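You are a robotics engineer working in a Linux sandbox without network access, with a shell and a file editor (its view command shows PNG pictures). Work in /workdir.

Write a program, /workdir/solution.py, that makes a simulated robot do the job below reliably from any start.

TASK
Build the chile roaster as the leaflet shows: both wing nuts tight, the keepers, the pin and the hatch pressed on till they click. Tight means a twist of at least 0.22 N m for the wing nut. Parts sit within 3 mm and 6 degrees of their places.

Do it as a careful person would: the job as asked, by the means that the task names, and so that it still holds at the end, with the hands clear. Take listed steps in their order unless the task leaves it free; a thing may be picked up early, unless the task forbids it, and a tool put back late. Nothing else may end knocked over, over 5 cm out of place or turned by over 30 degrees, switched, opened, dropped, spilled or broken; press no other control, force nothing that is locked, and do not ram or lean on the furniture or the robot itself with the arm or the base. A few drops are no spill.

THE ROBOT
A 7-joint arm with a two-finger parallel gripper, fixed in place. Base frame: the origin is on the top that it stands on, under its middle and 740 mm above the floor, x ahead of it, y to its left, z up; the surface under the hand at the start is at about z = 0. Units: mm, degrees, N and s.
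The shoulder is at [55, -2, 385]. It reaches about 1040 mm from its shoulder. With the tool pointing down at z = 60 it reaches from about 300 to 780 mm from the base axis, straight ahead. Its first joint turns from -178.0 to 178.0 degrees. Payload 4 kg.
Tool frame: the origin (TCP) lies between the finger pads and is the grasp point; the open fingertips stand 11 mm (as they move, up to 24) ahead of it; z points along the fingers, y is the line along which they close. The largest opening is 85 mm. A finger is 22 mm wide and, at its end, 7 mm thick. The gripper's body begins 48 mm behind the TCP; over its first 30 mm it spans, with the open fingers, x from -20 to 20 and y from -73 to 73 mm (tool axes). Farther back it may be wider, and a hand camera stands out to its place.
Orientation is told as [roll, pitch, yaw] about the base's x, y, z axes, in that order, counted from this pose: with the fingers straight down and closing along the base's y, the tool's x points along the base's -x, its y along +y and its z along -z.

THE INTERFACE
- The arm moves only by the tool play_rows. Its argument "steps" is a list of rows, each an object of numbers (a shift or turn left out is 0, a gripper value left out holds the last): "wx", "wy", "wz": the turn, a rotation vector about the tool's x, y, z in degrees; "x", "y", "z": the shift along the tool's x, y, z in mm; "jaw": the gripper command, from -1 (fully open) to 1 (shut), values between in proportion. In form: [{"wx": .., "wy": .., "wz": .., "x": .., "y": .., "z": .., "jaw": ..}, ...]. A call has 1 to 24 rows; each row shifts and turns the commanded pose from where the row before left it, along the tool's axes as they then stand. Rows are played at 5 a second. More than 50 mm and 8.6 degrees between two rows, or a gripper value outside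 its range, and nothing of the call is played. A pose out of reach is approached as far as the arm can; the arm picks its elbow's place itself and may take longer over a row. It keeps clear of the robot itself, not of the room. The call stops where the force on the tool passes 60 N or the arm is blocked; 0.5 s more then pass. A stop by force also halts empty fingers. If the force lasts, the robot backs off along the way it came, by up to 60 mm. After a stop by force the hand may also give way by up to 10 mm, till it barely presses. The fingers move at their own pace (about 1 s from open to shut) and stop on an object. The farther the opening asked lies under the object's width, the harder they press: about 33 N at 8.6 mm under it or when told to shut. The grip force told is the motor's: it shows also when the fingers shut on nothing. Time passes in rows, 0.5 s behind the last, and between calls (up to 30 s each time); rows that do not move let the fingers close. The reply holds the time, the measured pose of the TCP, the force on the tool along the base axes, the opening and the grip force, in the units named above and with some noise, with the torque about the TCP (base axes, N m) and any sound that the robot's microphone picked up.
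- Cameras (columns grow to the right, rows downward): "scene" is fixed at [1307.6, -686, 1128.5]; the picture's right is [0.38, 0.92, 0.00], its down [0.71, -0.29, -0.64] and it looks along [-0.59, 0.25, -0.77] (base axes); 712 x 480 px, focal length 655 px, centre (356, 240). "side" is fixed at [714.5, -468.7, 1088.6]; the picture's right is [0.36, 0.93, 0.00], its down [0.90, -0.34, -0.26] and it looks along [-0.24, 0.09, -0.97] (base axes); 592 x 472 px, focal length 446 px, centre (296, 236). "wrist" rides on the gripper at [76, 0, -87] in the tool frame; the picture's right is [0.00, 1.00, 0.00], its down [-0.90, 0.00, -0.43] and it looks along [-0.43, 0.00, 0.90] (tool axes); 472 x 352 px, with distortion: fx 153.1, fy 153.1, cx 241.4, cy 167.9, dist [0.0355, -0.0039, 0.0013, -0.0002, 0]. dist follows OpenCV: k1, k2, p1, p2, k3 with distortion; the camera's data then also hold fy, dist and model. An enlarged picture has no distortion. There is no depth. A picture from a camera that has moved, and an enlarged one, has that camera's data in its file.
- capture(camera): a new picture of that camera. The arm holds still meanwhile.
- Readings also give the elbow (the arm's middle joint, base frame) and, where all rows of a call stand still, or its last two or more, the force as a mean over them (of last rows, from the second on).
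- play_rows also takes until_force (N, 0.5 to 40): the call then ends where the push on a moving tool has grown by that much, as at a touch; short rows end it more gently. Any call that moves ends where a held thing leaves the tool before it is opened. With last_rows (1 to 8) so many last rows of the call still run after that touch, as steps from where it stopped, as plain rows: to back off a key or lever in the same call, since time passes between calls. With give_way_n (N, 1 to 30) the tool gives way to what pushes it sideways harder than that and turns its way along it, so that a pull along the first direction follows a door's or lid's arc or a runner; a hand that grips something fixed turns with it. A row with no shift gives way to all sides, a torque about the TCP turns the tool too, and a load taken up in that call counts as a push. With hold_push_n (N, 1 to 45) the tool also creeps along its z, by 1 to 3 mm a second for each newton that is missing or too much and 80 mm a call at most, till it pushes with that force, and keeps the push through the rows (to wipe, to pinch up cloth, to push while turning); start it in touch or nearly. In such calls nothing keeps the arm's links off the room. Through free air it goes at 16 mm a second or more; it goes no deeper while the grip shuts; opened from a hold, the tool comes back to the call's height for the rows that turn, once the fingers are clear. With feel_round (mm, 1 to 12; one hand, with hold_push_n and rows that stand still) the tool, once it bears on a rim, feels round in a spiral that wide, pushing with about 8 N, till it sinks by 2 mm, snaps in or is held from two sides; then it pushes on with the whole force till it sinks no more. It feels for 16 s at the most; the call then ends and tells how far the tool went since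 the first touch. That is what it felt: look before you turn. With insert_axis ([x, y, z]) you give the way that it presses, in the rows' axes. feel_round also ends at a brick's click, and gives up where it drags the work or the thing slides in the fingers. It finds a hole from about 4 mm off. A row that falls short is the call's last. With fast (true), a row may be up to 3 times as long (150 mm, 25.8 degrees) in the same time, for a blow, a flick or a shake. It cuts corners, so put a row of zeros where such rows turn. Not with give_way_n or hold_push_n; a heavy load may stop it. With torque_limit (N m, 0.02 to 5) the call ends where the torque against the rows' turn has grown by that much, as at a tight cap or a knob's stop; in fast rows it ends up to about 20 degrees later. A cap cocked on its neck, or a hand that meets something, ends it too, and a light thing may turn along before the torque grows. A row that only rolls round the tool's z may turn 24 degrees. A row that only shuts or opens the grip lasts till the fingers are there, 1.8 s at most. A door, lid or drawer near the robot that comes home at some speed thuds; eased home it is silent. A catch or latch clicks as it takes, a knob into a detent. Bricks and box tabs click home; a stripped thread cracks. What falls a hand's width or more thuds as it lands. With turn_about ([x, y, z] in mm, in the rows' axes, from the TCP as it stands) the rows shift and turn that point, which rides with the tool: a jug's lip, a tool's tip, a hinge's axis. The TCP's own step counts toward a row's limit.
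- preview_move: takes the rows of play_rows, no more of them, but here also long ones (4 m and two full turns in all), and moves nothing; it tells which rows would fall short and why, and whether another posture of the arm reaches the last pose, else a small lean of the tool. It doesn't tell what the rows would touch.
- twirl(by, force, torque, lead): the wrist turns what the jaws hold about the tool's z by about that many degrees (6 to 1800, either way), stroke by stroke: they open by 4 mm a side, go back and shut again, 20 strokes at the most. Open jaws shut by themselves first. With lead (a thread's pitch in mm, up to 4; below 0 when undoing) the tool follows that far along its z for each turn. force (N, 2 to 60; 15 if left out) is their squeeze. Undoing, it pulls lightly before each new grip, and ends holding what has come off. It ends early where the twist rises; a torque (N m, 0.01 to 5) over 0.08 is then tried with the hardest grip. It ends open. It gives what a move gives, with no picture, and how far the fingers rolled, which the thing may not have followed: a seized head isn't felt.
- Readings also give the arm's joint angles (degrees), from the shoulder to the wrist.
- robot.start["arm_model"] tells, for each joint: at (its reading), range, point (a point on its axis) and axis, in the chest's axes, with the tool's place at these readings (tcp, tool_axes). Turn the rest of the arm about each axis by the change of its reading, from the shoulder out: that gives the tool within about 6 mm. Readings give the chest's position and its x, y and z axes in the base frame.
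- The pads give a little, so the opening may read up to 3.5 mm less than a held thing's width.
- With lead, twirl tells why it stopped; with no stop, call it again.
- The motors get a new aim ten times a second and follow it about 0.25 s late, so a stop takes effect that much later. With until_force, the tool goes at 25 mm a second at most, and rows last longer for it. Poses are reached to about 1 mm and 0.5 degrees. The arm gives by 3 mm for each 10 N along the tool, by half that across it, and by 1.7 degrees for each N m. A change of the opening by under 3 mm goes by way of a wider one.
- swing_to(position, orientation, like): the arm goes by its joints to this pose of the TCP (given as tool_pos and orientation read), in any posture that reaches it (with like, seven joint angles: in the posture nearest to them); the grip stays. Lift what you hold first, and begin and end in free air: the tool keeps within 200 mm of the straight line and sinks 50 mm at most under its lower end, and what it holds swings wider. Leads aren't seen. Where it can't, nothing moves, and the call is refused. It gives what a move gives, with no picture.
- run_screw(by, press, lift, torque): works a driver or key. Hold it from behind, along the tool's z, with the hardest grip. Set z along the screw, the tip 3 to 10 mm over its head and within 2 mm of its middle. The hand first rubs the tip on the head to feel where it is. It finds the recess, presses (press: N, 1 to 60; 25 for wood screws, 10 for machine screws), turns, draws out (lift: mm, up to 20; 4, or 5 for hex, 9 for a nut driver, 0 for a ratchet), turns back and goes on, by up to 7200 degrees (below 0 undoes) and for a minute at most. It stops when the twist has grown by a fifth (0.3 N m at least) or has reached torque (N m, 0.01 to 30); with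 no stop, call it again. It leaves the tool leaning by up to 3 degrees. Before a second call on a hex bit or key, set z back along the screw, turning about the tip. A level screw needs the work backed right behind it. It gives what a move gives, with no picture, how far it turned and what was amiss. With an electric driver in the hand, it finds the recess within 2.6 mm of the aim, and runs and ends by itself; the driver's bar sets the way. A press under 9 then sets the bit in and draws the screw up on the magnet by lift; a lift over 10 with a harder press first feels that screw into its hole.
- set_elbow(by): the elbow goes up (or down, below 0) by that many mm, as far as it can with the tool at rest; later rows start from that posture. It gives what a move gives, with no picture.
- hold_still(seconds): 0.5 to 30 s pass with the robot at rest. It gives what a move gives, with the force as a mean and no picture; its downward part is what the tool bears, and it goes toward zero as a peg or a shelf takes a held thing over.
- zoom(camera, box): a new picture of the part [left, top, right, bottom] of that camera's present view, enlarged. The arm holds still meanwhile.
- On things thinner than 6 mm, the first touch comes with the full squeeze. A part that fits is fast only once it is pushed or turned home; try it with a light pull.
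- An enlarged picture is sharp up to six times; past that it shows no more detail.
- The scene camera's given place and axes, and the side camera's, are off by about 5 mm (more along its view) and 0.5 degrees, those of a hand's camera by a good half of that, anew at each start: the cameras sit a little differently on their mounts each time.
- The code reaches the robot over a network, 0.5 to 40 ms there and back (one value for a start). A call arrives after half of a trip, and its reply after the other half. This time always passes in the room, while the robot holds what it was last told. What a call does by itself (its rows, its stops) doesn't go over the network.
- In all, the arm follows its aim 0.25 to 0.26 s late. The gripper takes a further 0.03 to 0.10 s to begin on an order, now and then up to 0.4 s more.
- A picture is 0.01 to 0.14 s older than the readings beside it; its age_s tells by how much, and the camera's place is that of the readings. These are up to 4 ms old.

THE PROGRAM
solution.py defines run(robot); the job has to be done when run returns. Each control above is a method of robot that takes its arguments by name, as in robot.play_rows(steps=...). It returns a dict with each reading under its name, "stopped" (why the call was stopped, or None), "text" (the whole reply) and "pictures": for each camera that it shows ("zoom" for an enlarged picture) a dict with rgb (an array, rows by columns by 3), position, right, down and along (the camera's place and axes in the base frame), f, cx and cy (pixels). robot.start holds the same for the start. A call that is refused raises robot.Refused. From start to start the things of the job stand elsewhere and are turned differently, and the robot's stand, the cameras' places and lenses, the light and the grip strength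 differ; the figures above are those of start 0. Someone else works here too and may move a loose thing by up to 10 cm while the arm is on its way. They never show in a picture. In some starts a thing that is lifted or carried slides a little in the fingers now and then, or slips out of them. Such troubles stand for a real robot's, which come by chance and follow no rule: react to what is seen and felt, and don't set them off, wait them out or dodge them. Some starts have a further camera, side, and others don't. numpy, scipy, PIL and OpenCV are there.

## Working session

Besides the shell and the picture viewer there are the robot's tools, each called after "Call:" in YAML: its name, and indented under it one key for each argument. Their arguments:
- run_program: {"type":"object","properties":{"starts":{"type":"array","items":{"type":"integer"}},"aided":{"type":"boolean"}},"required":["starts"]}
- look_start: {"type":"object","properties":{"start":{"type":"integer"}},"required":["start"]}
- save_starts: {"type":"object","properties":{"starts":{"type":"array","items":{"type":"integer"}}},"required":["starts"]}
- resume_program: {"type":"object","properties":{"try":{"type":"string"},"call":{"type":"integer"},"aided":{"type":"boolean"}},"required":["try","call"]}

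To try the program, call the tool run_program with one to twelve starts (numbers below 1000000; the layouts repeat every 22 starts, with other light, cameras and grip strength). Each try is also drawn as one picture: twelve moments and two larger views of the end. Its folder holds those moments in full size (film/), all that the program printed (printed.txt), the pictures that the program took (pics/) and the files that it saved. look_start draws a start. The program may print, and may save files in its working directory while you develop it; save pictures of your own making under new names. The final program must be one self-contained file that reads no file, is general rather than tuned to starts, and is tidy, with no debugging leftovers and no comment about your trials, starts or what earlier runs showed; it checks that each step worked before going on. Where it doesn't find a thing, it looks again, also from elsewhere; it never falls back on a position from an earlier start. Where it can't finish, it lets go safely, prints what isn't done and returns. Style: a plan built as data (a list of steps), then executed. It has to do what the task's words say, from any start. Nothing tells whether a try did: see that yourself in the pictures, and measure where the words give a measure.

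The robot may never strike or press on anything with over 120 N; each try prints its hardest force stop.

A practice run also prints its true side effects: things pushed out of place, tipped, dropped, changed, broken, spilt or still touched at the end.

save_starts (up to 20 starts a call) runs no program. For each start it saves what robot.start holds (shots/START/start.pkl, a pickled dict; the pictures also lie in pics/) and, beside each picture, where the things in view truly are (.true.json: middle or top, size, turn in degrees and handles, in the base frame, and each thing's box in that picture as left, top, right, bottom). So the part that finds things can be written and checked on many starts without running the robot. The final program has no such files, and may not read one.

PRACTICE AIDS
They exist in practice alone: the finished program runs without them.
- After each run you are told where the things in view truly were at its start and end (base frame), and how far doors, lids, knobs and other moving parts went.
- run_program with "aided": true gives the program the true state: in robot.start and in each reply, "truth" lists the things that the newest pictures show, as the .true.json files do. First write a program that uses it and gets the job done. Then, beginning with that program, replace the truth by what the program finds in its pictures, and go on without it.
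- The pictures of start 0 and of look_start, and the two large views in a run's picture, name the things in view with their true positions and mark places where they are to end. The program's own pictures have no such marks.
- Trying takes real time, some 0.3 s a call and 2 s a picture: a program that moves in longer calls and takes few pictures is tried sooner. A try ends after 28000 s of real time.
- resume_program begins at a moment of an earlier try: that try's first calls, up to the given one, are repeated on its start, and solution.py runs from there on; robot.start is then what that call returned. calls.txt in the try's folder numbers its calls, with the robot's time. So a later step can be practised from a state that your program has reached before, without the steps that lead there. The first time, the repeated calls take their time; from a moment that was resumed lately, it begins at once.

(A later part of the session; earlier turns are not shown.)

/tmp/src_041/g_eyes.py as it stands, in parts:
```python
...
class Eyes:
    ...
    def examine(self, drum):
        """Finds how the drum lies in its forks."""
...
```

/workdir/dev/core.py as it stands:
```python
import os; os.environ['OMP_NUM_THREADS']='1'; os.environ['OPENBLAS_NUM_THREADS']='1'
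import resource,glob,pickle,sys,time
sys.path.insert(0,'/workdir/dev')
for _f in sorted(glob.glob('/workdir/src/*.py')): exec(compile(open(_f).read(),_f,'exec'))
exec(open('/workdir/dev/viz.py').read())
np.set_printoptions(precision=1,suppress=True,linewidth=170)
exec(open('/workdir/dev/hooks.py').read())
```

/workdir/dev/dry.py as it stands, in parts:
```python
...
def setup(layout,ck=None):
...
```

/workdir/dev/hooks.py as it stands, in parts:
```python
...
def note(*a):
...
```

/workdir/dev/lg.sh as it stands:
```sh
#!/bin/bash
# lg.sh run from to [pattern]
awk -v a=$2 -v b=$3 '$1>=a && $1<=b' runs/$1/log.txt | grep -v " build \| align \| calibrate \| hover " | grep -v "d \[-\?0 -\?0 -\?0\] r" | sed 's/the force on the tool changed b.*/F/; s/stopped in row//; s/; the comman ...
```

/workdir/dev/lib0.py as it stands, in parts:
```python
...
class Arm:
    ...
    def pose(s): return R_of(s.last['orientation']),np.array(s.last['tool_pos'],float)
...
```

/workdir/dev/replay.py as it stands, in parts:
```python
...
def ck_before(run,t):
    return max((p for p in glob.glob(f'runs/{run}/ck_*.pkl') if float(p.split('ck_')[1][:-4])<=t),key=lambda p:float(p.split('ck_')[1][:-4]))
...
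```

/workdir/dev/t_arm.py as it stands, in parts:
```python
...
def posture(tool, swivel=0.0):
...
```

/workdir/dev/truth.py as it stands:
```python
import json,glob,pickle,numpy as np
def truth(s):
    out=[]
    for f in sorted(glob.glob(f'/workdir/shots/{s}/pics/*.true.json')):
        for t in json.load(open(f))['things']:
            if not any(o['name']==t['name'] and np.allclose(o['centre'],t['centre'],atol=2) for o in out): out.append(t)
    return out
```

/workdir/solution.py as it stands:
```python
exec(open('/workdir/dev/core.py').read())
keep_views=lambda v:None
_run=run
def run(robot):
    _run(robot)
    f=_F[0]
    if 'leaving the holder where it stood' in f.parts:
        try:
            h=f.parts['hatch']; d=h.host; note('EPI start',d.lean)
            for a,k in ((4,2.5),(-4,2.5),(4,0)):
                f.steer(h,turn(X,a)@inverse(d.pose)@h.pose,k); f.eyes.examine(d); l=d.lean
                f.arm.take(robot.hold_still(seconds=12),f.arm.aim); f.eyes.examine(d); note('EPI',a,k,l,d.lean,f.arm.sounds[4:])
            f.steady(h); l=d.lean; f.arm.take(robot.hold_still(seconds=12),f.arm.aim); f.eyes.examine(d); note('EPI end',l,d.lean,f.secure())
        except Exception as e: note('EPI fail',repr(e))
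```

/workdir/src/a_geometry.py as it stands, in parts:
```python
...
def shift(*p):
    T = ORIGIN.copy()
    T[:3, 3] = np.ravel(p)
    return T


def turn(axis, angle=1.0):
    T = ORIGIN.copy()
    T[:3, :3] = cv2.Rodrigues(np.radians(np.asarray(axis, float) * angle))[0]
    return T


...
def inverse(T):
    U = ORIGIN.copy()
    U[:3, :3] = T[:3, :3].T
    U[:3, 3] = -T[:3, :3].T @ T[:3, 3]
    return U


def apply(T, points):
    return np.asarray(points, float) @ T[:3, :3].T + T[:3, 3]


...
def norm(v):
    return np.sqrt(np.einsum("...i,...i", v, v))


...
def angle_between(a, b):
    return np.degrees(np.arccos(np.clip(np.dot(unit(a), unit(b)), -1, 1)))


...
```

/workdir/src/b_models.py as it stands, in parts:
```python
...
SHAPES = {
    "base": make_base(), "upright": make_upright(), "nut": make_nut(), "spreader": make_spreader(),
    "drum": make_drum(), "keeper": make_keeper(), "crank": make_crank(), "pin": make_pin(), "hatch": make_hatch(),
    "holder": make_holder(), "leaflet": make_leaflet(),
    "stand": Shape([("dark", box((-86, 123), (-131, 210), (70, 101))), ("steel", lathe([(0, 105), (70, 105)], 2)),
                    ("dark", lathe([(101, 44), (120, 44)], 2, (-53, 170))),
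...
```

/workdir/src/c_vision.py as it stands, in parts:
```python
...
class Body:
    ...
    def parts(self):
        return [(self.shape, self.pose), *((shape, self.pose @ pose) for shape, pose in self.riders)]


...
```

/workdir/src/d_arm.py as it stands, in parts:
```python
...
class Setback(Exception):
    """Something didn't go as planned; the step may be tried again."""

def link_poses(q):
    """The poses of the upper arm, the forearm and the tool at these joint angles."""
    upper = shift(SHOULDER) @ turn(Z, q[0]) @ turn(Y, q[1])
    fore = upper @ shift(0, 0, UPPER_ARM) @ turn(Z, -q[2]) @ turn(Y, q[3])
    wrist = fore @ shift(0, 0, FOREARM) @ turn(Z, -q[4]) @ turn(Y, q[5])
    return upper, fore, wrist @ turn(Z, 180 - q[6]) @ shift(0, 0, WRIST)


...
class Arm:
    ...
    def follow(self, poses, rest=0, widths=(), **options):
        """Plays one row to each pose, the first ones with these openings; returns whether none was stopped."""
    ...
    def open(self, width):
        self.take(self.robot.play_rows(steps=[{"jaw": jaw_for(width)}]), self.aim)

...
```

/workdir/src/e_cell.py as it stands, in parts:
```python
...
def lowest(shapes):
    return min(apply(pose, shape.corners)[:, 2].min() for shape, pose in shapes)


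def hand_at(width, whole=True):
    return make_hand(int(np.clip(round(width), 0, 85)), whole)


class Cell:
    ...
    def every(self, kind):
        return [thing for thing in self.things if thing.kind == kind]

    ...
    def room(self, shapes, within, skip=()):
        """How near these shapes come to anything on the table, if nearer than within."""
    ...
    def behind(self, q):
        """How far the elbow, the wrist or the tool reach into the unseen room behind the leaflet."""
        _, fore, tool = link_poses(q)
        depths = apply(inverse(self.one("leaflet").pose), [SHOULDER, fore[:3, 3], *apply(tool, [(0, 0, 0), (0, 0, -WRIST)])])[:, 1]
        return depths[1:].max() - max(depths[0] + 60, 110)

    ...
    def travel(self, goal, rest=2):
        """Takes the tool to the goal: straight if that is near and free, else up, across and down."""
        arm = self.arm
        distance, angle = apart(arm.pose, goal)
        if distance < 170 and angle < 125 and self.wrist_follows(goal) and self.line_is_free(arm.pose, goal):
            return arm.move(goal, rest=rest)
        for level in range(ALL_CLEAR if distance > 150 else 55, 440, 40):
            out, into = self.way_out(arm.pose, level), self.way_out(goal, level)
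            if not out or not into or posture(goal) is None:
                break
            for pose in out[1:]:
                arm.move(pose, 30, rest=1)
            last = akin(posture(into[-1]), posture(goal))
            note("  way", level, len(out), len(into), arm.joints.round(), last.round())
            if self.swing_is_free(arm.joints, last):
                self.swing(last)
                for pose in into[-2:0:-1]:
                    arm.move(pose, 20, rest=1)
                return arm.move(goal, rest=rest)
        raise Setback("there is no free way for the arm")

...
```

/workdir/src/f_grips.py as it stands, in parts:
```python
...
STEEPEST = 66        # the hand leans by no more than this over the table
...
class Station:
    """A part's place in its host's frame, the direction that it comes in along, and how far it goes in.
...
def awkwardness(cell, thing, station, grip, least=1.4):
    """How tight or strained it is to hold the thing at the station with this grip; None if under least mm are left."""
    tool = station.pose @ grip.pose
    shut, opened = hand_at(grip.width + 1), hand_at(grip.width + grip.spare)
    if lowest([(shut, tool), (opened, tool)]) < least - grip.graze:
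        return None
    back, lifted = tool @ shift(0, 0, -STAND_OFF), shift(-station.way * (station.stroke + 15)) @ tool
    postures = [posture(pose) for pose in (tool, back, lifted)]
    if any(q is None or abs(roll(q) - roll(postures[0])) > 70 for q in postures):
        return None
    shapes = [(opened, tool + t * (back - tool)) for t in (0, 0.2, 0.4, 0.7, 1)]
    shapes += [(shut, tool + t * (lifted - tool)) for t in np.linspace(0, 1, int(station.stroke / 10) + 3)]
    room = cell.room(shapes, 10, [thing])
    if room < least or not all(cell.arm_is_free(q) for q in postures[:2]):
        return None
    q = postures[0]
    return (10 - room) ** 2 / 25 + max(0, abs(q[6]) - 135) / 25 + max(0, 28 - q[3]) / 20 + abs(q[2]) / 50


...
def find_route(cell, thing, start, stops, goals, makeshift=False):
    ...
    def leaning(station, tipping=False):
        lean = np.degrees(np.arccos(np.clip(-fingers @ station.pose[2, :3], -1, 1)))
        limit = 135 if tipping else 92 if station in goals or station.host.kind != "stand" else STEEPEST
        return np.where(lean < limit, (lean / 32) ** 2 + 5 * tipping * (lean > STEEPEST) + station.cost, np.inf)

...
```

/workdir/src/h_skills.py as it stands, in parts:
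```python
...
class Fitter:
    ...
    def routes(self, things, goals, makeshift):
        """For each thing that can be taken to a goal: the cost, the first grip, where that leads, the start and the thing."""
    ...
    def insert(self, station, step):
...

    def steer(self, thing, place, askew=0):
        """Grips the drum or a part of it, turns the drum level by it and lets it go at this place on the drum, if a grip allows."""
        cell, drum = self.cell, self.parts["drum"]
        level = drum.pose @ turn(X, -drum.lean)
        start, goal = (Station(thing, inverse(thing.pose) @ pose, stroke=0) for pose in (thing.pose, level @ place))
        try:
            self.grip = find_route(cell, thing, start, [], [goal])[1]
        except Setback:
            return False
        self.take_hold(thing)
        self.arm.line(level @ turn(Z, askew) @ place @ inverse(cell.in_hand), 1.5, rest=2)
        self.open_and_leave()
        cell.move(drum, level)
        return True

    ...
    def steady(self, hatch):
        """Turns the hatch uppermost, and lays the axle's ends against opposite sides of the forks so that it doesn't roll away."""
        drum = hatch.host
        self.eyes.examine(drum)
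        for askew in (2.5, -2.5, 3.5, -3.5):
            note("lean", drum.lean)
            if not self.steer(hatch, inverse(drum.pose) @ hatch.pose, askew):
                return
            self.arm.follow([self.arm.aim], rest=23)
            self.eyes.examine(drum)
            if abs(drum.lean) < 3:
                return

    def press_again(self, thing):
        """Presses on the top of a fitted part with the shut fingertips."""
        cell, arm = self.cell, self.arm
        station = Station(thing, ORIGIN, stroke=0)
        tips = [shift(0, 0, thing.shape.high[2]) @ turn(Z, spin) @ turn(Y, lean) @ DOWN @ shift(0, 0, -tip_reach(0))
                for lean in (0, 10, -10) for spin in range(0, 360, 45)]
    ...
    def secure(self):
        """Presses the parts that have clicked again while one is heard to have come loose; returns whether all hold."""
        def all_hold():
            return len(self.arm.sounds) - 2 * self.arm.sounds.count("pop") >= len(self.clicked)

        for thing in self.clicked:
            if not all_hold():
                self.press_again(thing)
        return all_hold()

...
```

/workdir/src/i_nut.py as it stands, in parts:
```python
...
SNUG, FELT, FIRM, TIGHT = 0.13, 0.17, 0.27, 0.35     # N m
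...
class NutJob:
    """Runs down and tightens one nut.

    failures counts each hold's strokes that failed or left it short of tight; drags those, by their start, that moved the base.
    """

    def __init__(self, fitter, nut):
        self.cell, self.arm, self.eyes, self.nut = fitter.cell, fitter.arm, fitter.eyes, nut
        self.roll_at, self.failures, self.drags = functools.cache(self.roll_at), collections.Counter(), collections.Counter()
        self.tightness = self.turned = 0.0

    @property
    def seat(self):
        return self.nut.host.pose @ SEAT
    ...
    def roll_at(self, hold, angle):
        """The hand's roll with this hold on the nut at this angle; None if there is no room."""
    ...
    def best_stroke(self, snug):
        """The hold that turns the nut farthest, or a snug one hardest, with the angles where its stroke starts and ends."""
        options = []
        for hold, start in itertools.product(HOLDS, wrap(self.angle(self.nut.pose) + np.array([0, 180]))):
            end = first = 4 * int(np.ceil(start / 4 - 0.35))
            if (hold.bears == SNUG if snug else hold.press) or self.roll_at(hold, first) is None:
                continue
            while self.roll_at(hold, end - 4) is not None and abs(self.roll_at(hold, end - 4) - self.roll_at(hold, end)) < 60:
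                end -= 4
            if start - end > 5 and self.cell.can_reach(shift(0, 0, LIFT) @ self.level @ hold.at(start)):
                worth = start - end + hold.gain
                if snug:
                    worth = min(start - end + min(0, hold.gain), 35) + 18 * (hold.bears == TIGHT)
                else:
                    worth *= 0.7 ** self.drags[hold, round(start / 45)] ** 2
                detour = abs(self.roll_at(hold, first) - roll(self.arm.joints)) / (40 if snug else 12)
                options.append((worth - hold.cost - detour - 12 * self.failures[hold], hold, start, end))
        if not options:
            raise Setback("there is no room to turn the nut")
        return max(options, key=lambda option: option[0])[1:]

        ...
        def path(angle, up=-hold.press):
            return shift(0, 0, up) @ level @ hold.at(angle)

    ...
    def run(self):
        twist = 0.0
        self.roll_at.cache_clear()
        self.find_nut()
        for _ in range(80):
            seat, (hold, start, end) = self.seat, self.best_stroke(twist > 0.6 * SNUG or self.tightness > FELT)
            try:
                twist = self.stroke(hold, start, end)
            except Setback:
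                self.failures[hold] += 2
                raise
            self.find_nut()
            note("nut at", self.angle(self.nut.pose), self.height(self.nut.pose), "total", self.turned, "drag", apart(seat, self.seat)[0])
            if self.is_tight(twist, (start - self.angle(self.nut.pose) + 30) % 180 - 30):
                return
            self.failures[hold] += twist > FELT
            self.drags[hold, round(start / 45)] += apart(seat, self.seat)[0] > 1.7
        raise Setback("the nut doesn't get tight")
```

```bash
cd /workdir; cat > /tmp/pn.py <<'E'
import sys; sys.argv=['x']
exec(open('/workdir/dev/dry.py').read().split("if __name__")[0]); exec(open('dev/replay.py').read())
run='047_start191'; step=[s for s in PLAN if s.name=='linch pin'][0]
for T in (1604,1667,1732,1800):
    r,f=setup(5,ck_before(run,T)); c=f.cell; t=c.one('pin')
    goals=[Station(f.parts[step.host],step.place@turn(Z,a),step.along,step.stroke) for a in step.twins]
    for cost,g,st,src,_ in f.routes([t],goals,False):
        tool=st.pose@g.pose; back=tool@shift(0,0,-STAND_OFF)
        print(T,round(cost,1),'lean',round(angle_between(tool[:3,2],-Z)),'dir',tool[:3,2],'camera side',tool[:3,0])
        for P in (tool,back):
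            q=posture(P); fore=[(LINKS[1],link_poses(q)[1])]
            print('   ',q.round(),'span',round(norm(apply(P,(0,0,-WRIST))-SHOULDER)),'xy',round(norm((apply(P,(0,0,-WRIST))-SHOULDER)[:2])),'behind',round(c.behind(q)),'low',round(lowest(fore)),'fore room',round(c.room(fore,80,c.every('stand'))),'hand room',round(c.room([(hand_at(36),P)],30,[t]),1),'leaf',round(gap(hand_at(36),P,SHAPES['leaflet'],c.one('leaflet').pose,60),1))
E
python /tmp/pn.py; sed -n 125,158p src/b_models.py; dev/lg.sh 047_start191 1660 1870 "way\|swung"
```

```text
1604 9.6 lean 43 dir [ 0.4 -0.5 -0.7] camera side [ 0.4 -0.6  0.7]
    [  55.   46.   -0.  122.   64.   47. -166.] span 369 xy 368 behind -216 low 318 fore room 80 hand room 3.3 leaf 60
    [  62.   39.   -0.  119.   51.   55. -156.] span 385 xy 384 behind -258 low 363 fore room 80 hand room 30 leaf 60
1667 11.6 lean 89 dir [ 0.9 -0.4 -0. ] camera side [ 0. -0.  1.]
    [ 78.  88.   0. 126.  83.  84. 145.] span 349 xy 246 behind -209 low 78 fore room 36 hand room 1.7 leaf 60
    [ 80.  88. -13. 123.  74.  94. 146.] span 363 xy 266 behind -245 low 77 fore room 56 hand room 3.7 leaf 60
1732 10.8 lean 90 dir [ 0.9 -0.4 -0. ] camera side [ 0. -0.  1.]
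    [ 78.  88.  -0. 126.  82.  85. 147.] span 349 xy 249 behind -210 low 80 fore room 34 hand room 5.0 leaf 60
    [ 80.  87. -13. 123.  73.  95. 148.] span 364 xy 269 behind -246 low 78 fore room 55 hand room 7.0 leaf 60
1800 10.3 lean 90 dir [ 0.9 -0.4 -0. ] camera side [ 0. -0.  1.]
    [ 78.  87.   0. 126.  82.  84. 147.] span 349 xy 249 behind -210 low 82 fore room 33 hand room 6.5 leaf 60
    [ 80.  87. -13. 123.  73.  95. 147.] span 363 xy 270 behind -246 low 80 fore room 54 hand room 8.4 leaf 60


@functools.lru_cache(64)
def make_hand(width, whole=True):
    """The gripper in the tool frame at this opening; whole adds the wrist and the cameras."""
    y, z = width / 2, tip_reach(width)
    swing = np.arctan2(36.8, 44.0) - np.arctan2(y - 5.7, z + 33.3) - 0.12
    knuckle = (30.6 + 31.7 * np.cos(swing), -83.5 + 31.7 * np.sin(swing))
    inner, outer = (y + 7.5, z - 44.5), (y + 25.5, z - 51)

    def link(a, b, half):
        return np.vstack([circle(6.3, a, 8), circle(6.3, b, 8)]), half

    finger = [([(y, z), (y + 7, z), (y + 7, z - 37.5), (y, z - 37.5)], 11),
              ([(y + 7, z - 4), (y + 12, z - 7), (y + 14.5, z - 39), (y + 7, z - 39)], 7.5),
              link(inner, outer, 13.5), link((13.2, -77.5), inner, 19.5),
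              link(knuckle, outer, 13.5), link((30.6, -83.5), knuckle, 10)]
    pieces = [prism(side, 0, (-half, half)) for outline, half in finger for side in (outline, mirrored(outline))]
    pieces.append(prism([(20, -63), (44, -86), (38, -104), *mirrored([(20, -63), (44, -86), (38, -104)])], 0, (-20, 20)))
    if whole:
        pieces += [lathe([(-100, 38), (-140, 39), (-310, 44)], 2, n=12), box((62, 96), (-14, 14), (-114, -81)),
                   box((30, 74), (-46, 46), (-190, -140)), box((-53, -30), (-15, 15), (-124, -83))]
    return Shape([("dark", piece) for piece in pieces], step=4)


SHAPES = {
    "base": make_base(), "upright": make_upright(), "nut": make_nut(), "spreader": make_spreader(),
    "drum": make_drum(), "keeper": make_keeper(), "crank": make_crank(), "pin": make_pin(), "hatch": make_hatch(),
    "holder": make_holder(), "leaflet": make_leaflet(),
    "stand": Shape([("dark", box((-86, 123), (-131, 210), (70, 101))), ("steel", lathe([(0, 105), (70, 105)], 2)),
                    ("dark", lathe([(101, 44), (120, 44)], 2, (-53, 170))),
                    ("dark", lathe([(120, 26), (900, 26)], 2, (-53, 170))),
                    ("steel", lathe([(101, 48), (430, 48)], 2, (60, 0)))], step=8),
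}
1661   way 135 1 1 [25 75 -1 27 -14 111 -26] [25 21 0 114 -0 46 -94]
1671   way 135 1 2 [26 26 1 110 -0 44 -93] [35 42 -0 90 -0 48 -35]
1684   way 135 2 2 [35 43 0 90 -0 48 -35] [78 77 -0 134 82 85 149]
1700   way 135 2 2 [77 78 -1 134 82 87 149] [35 41 -0 92 -1 45 -36]
1728   way 135 1 1 [35 37 1 89 -2 53 -35] [25 18 -0 118 -0 44 -64]
1735   way 135 1 2 [23 26 1 112 -1 42 -60] [36 42 -0 90 -0 48 143]
1756   way 135 2 2 [35 43 -1 90 1 47 143] [78 70 -0 138 82 85 -28]
1771   way 135 2 2 [78 70 -0 138 82 86 -28] [37 40 0 93 3 44 141]
1796   way 135 1 1 [36 36 -1 92 3 50 141] [19 22 -0 111 -0 47 152]
1803   way 135 1 2 [18 32 -0 99 0 49 152] [36 42 0 91 -0 47 -36]
1824   way 135 2 2 [36 42 0 92 -0 46 -36] [78 78 -0 134 83 85 148]
1854   way 135 2 1 [84 79 -11 130 71 91 146] [16 58 0 48 0 95 151]
1856   way 175 2 1 [84 73 -11 134 70 91 148] [16 58 0 48 0 95 151]
1857   way 215 2 2 [83 66 -13 137 68 93 152] [16 57 -0 46 0 97 151]
1858   way 255 2 2 [83 58 -14 139 67 94 157] [16 55 0 41 0 103 151]
```

View /workdir/runs/047_start191/film.png

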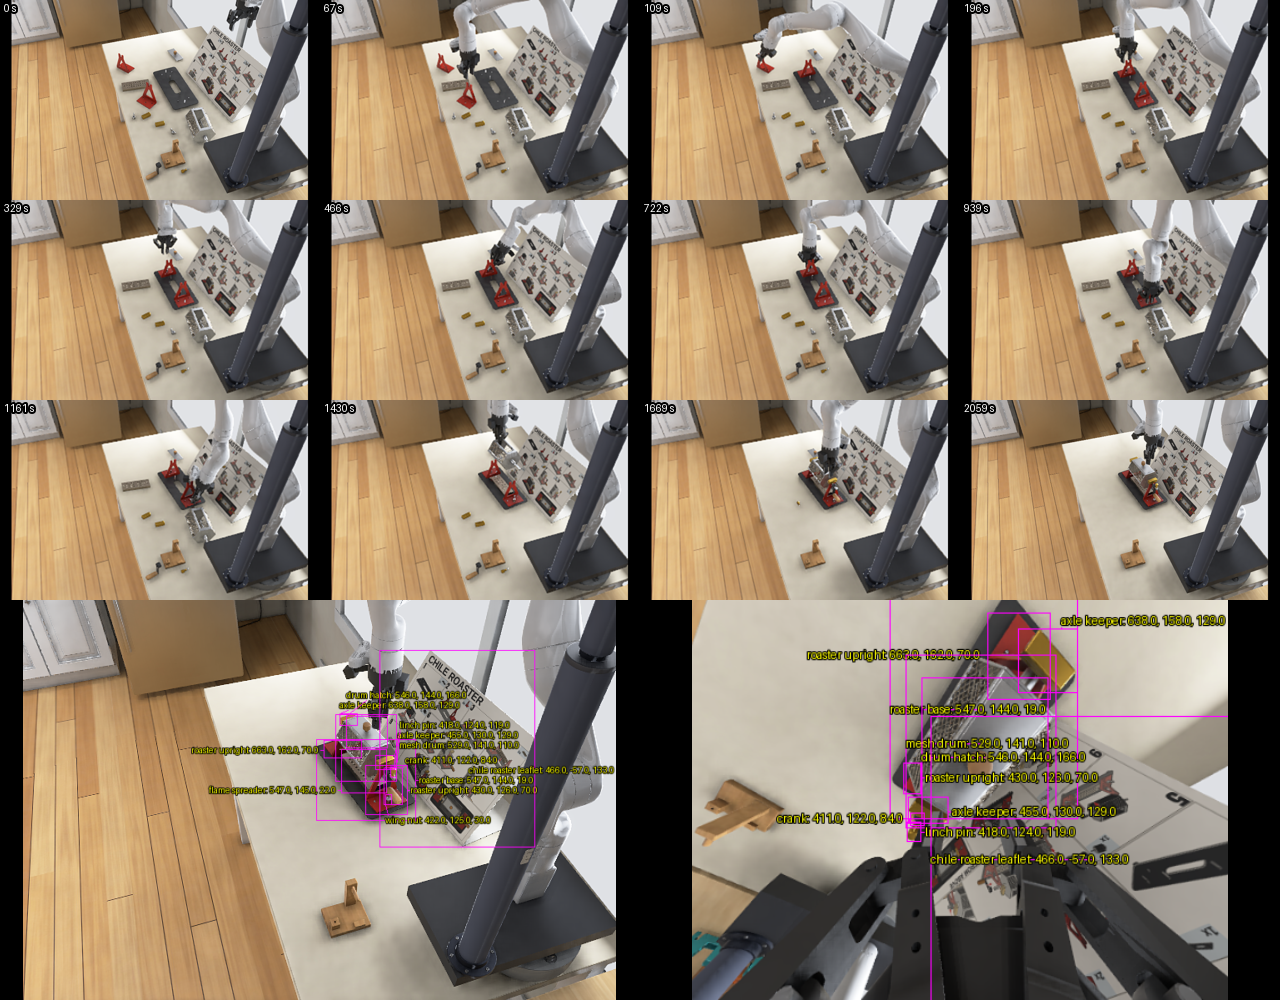

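```bash
cd /workdir; cp -r src /tmp/src_047; cat > /tmp/e.py <<'E'
import sys; sys.path.insert(0,'dev'); from ed import *
sub('src/h_skills.py','''    def steer(self, thing, place, askew=0):''','''    def steer(self, thing, place):''')
sub('src/h_skills.py','''level @ turn(Z, askew) @ place @ inverse''','''level @ place @ inverse''')
sub('src/h_skills.py','''        drum = hatch.host
        self.eyes.examine(drum)
        for askew in (2.5, -2.5, 3.5, -3.5):
            note("lean", drum.lean)
            if not self.steer(hatch, inverse(drum.pose) @ hatch.pose, askew):
                return
            self.arm.follow([self.arm.aim], rest=23)
            self.eyes.examine(drum)
            if abs(drum.lean) < 3:
                return
''','''        drum = hatch.host
        pressed = shift(0, 0, -1.3) @ inverse(drum.pose) @ hatch.pose
        self.eyes.examine(drum)
        for askew in (2.5, -2.5) * 4:
            note("lean", drum.lean)
            if not self.steer(hatch, turn(Z, askew) @ pressed):
                return
            self.secure()
            self.eyes.examine(drum)
            before = drum.lean
            self.arm.follow([self.arm.aim], rest=23)
            self.eyes.examine(drum)
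            note("lean", before, "then", drum.lean)
            if abs(drum.lean) < 3.5 and abs(drum.lean - before) < 1:
                return
''')
sub('src/h_skills.py','''        for thing in self.clicked:
''','''        for thing in reversed(self.clicked):
''')
sub('src/f_grips.py','''5 * tipping * (lean > STEEPEST)''','''REGRIP_COST * (lean > STEEPEST)''')
sub('src/f_grips.py','''max(0, abs(q[6]) - 135) / 25 +''','''(max(0, abs(q[6]) - 130) / 20) ** 2 +''')
sub('src/d_arm.py','''def link_poses(q):''','''class NoWay(Setback):
    """The arm has stopped in free air because it sees no way on."""


def link_poses(q):''')
sub('src/e_cell.py','''raise Setback("there is no free way for the arm")''','''raise NoWay("there is no free way for the arm")''')
sub('src/i_nut.py','''            except Setback:
                self.failures[hold] += 2
                raise
''','''            except NoWay:
                self.barred.add((hold, round(start / 20)))
                continue
            except Setback:
                self.failures[hold] += 2
                raise
''')
sub('src/i_nut.py','''            if (hold.bears == SNUG if snug else hold.press) or self.roll_at(hold, first) is None:
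                continue
''','''            unfit = (hold.bears == SNUG if snug else hold.press) or (hold, round(start / 20)) in self.barred
            if unfit or self.roll_at(hold, first) is None:
                continue
''')
sub('src/i_nut.py','''        self.tightness = self.turned = 0.0
''','''        self.tightness, self.turned, self.barred = 0.0, 0.0, set()
''')
sub('src/i_nut.py','''        self.roll_at.cache_clear()
''','''        self.roll_at.cache_clear()
        self.barred.clear()
''')
sub('src/i_nut.py','''drags those, by their start, that moved the base.
''','''drags those, by their start, that moved the base.
    barred holds the strokes that the arm has found no way to.
''')
E
python /tmp/e.py; (timeout 560 python dev/t_rests.py hatch spreader upright > /tmp/d1.txt 2>&1 &) ; timeout 560 python dev/t_rests.py pin crank nut drum keeper; cat /tmp/d1.txt
```

```text
nut [0.0, 0.0, 1.0] 1/0>0/w14 1/0>0/w14 1/0>0/w14 1s
nut [-0.31, -0.95, -0.02] m36/6>91/w35 m38/6>91/w35 m37/6>91/w35 6s
nut [0.31, -0.95, -0.02] m38/6>91/w35 m38/6>91/w35 m38/6>91/w35 6s
nut [0.0, -1.0, 0.0] 24/60>30/w36 m36/0>0/w36 m36/0>0/w36 11s
nut [0.0, 0.0, -1.0] --99999 --99999 --99999 32s
drum [0.0, 0.0, 1.0] 0/0>0/w13 0/0>0/w13 0/0>0/w13 0s
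drum [0.0, 0.0, -1.0] m63/30>30/w16 m63/30>30/w16 41/60>60/w16 16s
drum [0.0, 0.87, 0.5] 31/30>30/w16 31/30>30/w16 2/40>20/w13 1s
drum [0.0, 0.87, -0.5] 33/30>30/w16 33/30>30/w16 33/30>30/w16 2s
drum [0.0, -0.87, 0.5] 3/40>20/w13 31/0>0/w16 3/40>20/w13 1s
drum [0.0, -0.87, -0.5] 34/30>30/w16 36/0>60/w16 33/30>30/w16 2s
keeper [0.0, 0.0, 1.0] 1/0>0/w44 1/0>0/w44 1/0>0/w44 0s
keeper [0.0, 0.0, -1.0] 40/0>0/w44 40/0>0/w44 40/0>0/w44 4s
keeper [-1.0, 0.0, 0.0] 20/0>0/w17 20/0>0/w17 7/30>60/w44 1s
keeper [0.0, -1.0, 0.0] 59/30>60/w15 38/30>60/w17 19/45>45/w15 3s
crank [0.0, -1.0, 0.04] 34/30>61/w18 51/2>2/w15 51/2>2/w15 5s
crank [0.0, 1.0, 0.04] 33/30>61/w18 47/2>2/w15 47/2>2/w18 4s
crank [0.98, 0.0, 0.21] 5/33>45/w18 6/33>45/w22 8/33>45/w18 1s
crank [0.0, 0.0, 1.0] 1/15>15/w22 1/15>15/w22 1/15>15/w22 0s
crank [1.0, 0.0, 0.0] 10/30>60/w18 8/45>52/w18 12/30>60/w18 1s
pin [-1.0, 0.0, 0.0] 24/0>0/w14 21/0>0/w14 8/30>60/w14 2s
pin [0.0, 0.0, -1.0] 39/0>0/w14 39/0>0/w14 39/0>0/w14 18s
pin [0.0, 0.0, 1.0] 1/0>3/w14 1/0>3/w14 1/0>3/w14 1s
upright [0.0, 0.0, 1.0] 0/0>0/w6 0/0>0/w6 0/0>0/w6 0s
upright [1.0, 0.0, 0.0] 45/0>0/w5 45/0>0/w5 33/30>61/w5 4s
upright [0.0, -0.97, -0.25] 7/60>45/w6 28/0>0/w6 24/45>60/w6 1s
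upright [0.0, 0.97, -0.25] 25/0>0/w6 23/0>0/w6 7/45>60/w6 1s
upright [-0.91, 0.0, -0.42] m38/45>43/w15 m43/25>90/w34 35/63>33/w5 10s
spreader [0.0, 0.0, 1.0] 2/0>0/w54 2/0>0/w54 1/0>0/w54 0s
spreader [0.0, 0.0, -1.0] --99999 --99999 --99999 17s
spreader [0.0, -1.0, 0.0] m41/15>90/w16 m41/15>90/w16 m41/15>90/w16 22s
hatch [0.0, 0.0, 1.0] 1/0>1/w20 1/0>1/w20 1/0>1/w20 0s
hatch [0.0, -0.79, -0.61] m49/30>102/w10 m48/45>90/w9 m48/45>86/w31 14s
hatch [-0.4, 0.0, -0.92] --99999 --99999 --99999 26s
```

```bash
cd /workdir; wc -l src/*.py; ls runs | tail -12
```

```text
   240 src/a_geometry.py
   158 src/b_models.py
   182 src/c_vision.py
   147 src/d_arm.py
   221 src/e_cell.py
   266 src/f_grips.py
   220 src/f_search.py
   219 src/g_eyes.py
   166 src/g_survey.py
   463 src/h_skills.py
   221 src/i_nut.py
   128 src/j_plan.py
  2631 total
046_start161
046_start165
046_start171
047_start179
047_start180
047_start182
047_start184
047_start185
047_start186
047_start188
047_start189
047_start191
```

```bash
cd /workdir; cat dev/build.py; cat dev/solution_dev.py; cat src/j_plan.py
```

```text
"""concatenates src/*.py into a self-contained file without the dev hooks"""
import ast,glob,sys,re
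HEAD='''"""Builds the chile roaster as its leaflet shows.

Every part is found by fitting its shape to the edges in enlarged pictures, and again in the fingers before it goes in.
The steps are listed in PLAN at the end. Each checks its result by sight, force or sound; after a setback the table is
surveyed anew and the step is tried again.
"""

'''
text=''.join(open(f).read() for f in sorted(glob.glob('/workdir/src/*.py')))
HOOKS={'note','trace','note_trace','keep_views','save','DBG.append'}
def hook(n):
    if isinstance(n,ast.Expr):
        v=n.value.body if isinstance(n.value,ast.IfExp) else n.value
        return isinstance(v,ast.Call) and ast.unparse(v.func) in HOOKS
    return isinstance(n,ast.For) and all(map(hook,n.body))
drop=set()
for n in ast.walk(ast.parse(text)):
    if hook(n): drop|=set(range(n.lineno,n.end_lineno+1))
    if isinstance(n,ast.If) and n.orelse and all(map(hook,n.orelse)): drop.add(n.orelse[0].lineno-1)
text=''.join(l for i,l in enumerate(text.splitlines(True),1) if i not in drop).replace('begin(robot)','Fitter(robot)')
text=HEAD+text
compile(text,'solution.py','exec')
assert not re.search(r'\b(note|trace|DBG|keep_views|save|pickle|open)\(',text.replace('.open(','').replace('def open(',''))
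open(sys.argv[1] if len(sys.argv)>1 else '/workdir/solution.py','w').write(text)
print(len(text.splitlines()),'lines; longest',max(map(len,text.splitlines())))
exec(open('/workdir/dev/core.py').read())
keep_views=lambda v:None


# ----------------------------------------------------------------------------
# The plan, in the leaflet's order. Left and right are as the leaflet shows them.
# ----------------------------------------------------------------------------


@dataclass(eq=False)
class TakeStock:
    name: str

    def do(self, fitter):
        fitter.survey.begin()
        fitter.parts[self.name] = fitter.cell.one("base")


@dataclass(eq=False)
class Fit:
    """Puts a part at its place in the host's frame, going in by stroke. twins: turns about its z that fit alike."""
    name: str
    kind: str
    host: str
    place: np.ndarray
    stroke: float
    twins: tuple = (0,)
    along: np.ndarray = field(default_factory=lambda: -Z)
    click: bool = False
    slides: bool = False

    def do(self, fitter):
        fitter.secure()
        fitter.mount(self)


@dataclass(eq=False)
class Tighten:
    name: str
    nut: str

    def do(self, fitter):
        nut = fitter.parts.pop(self.nut)
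        try:
            fitter.jobs.setdefault(nut, NutJob(fitter, nut)).run()
        finally:
            if nut in fitter.cell.things:
                fitter.parts[self.nut] = nut
        fitter.parts[self.name] = nut


@dataclass(eq=False)
class Touch:
    """A finishing touch to a fitted part by one of the fitter's skills; it isn't tried again after a setback."""
    name: str
    skill: object
    part: str

    def do(self, fitter):
        fitter.parts[self.name] = None
        self.skill(fitter, fitter.parts[self.part])


@dataclass(eq=False)
class TidyUp:
    name: str

    def do(self, fitter):
        fitter.put_holder_back()
        fitter.parts[self.name] = None


@dataclass(eq=False)
class Secure:
    name: str

    def do(self, fitter):
        if not fitter.secure():
            raise Setback("a part that came loose doesn't click again")
        fitter.parts[self.name] = None


ON_FOOT = SEAT @ shift(0, 0, THREAD) @ turn(Z, 10)
ON_FORK = shift(FORK_X - STUD_X, 0, KEEPER_Z - PLATE_TOP)
PLAN = [
    TakeStock("base"),
    Fit("left upright", "upright", "base", turn(Z, 180) @ shift(STUD_X, 0, PLATE_TOP), 18),
    Fit("right upright", "upright", "base", shift(STUD_X, 0, PLATE_TOP), 18),
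    Fit("left wing nut", "nut", "left upright", ON_FOOT, 8, (0, 180)),
    Tighten("tightening the left wing nut", "left wing nut"),
    Fit("right wing nut", "nut", "right upright", ON_FOOT, 8, (0, 180)),
    Tighten("tightening the right wing nut", "right wing nut"),
    Fit("flame spreader", "spreader", "base", shift(0, 0, PLATE_TOP), 12, (0, 180)),
    Fit("drum", "drum", "base", shift(0, 0, AXLE_Z), 25),
    Fit("left keeper", "keeper", "left upright", ON_FORK, 12, (0, 180), click=True),
    Fit("right keeper", "keeper", "right upright", ON_FORK, 12, (0, 180), click=True),
    Fit("crank", "crank", "drum", shift(HUB_X, 0, 0), 35, along=-X, slides=True),
    Touch("setting the crank true", Fitter.set_true, "crank"),
    Fit("linch pin", "pin", "drum", shift(HOLE_X, 0, -9.9), 15, range(0, 360, 30), click=True),
    Fit("hatch", "hatch", "drum", shift(0, 0, 38.9), 8, (0, 180), click=True),
    Secure("making sure of the clicks"),
    Touch("turning the hatch uppermost", Fitter.steady, "hatch"),
    Secure("making sure of the clicks once more"),
    TidyUp("leaving the holder where it stood"),
]


def run(robot):
    fitter, setbacks, troubled = begin(robot), collections.Counter(), False
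    while todo := [step for step in PLAN if step.name not in fitter.parts]:
        step = todo[0]
        if setbacks[step.name] >= 8 or sum(setbacks.values()) >= 30:
            break
        try:
            if troubled and fitter.parts:
                fitter.recover()
            save(fitter, step.name)
            step.do(fitter)
            troubled = False
        except Exception as trouble:
            note_trace(trouble)
            print(f"{step.name}: {trouble}")
            note("SETBACK", step.name, trouble)
            setbacks[step.name] += 1
            troubled = True
    for _ in range(3 * bool(fitter.parts)):
            fitter.empty_hand()
            break
    print("Not done: " + ", ".join(step.name for step in todo) if todo else "The roaster is built.")
```

```bash
cd /workdir; python dev/build.py; time python dev/dry.py 0 5 13 19 2>&1 | tail -60
```

```text
2598 lines; longest 140
0 err1.5drum upr:0>0 upr:15>15,0>0 nut:0>0 nut:0>0 spr:0>0 dru:0>0 kee:0>0 kee:15>15,holder,shove50/31,30>30(14s) cra:0>0 steer1 pin:60>30,45>45 hat:0>0 steer1 15>15 sim 610
5 err1.1nut upr:0>0 upr:0>0 nut:0>0 nut:0>0 spr:30>30,0>0 dru:0>0 kee:0>0 kee:0>0 cra:15>15 steer1 pin:30>60 hat:0>0 steer1 sim 519
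13 err1.4nut upr:0>0 upr:0>0 nut:0>0 nut:0>0 spr:15>15 dru:20>20 kee:0>0 kee:0>0 cra:29>64 steer1 pin:0>0 hat:15>15 steer1 sim 482
19 err1.1hatch upr:0>0 upr:0>0 nut:0>0 nut:0>0 spr:15>15 dru:0>0 kee:0>0 kee:0>0 cra:0>0 steer1 pin:45>45 hat:0>0 steer1 sim 490
real	0m41.438s
user	0m40.696s
sys	0m0.139s
```

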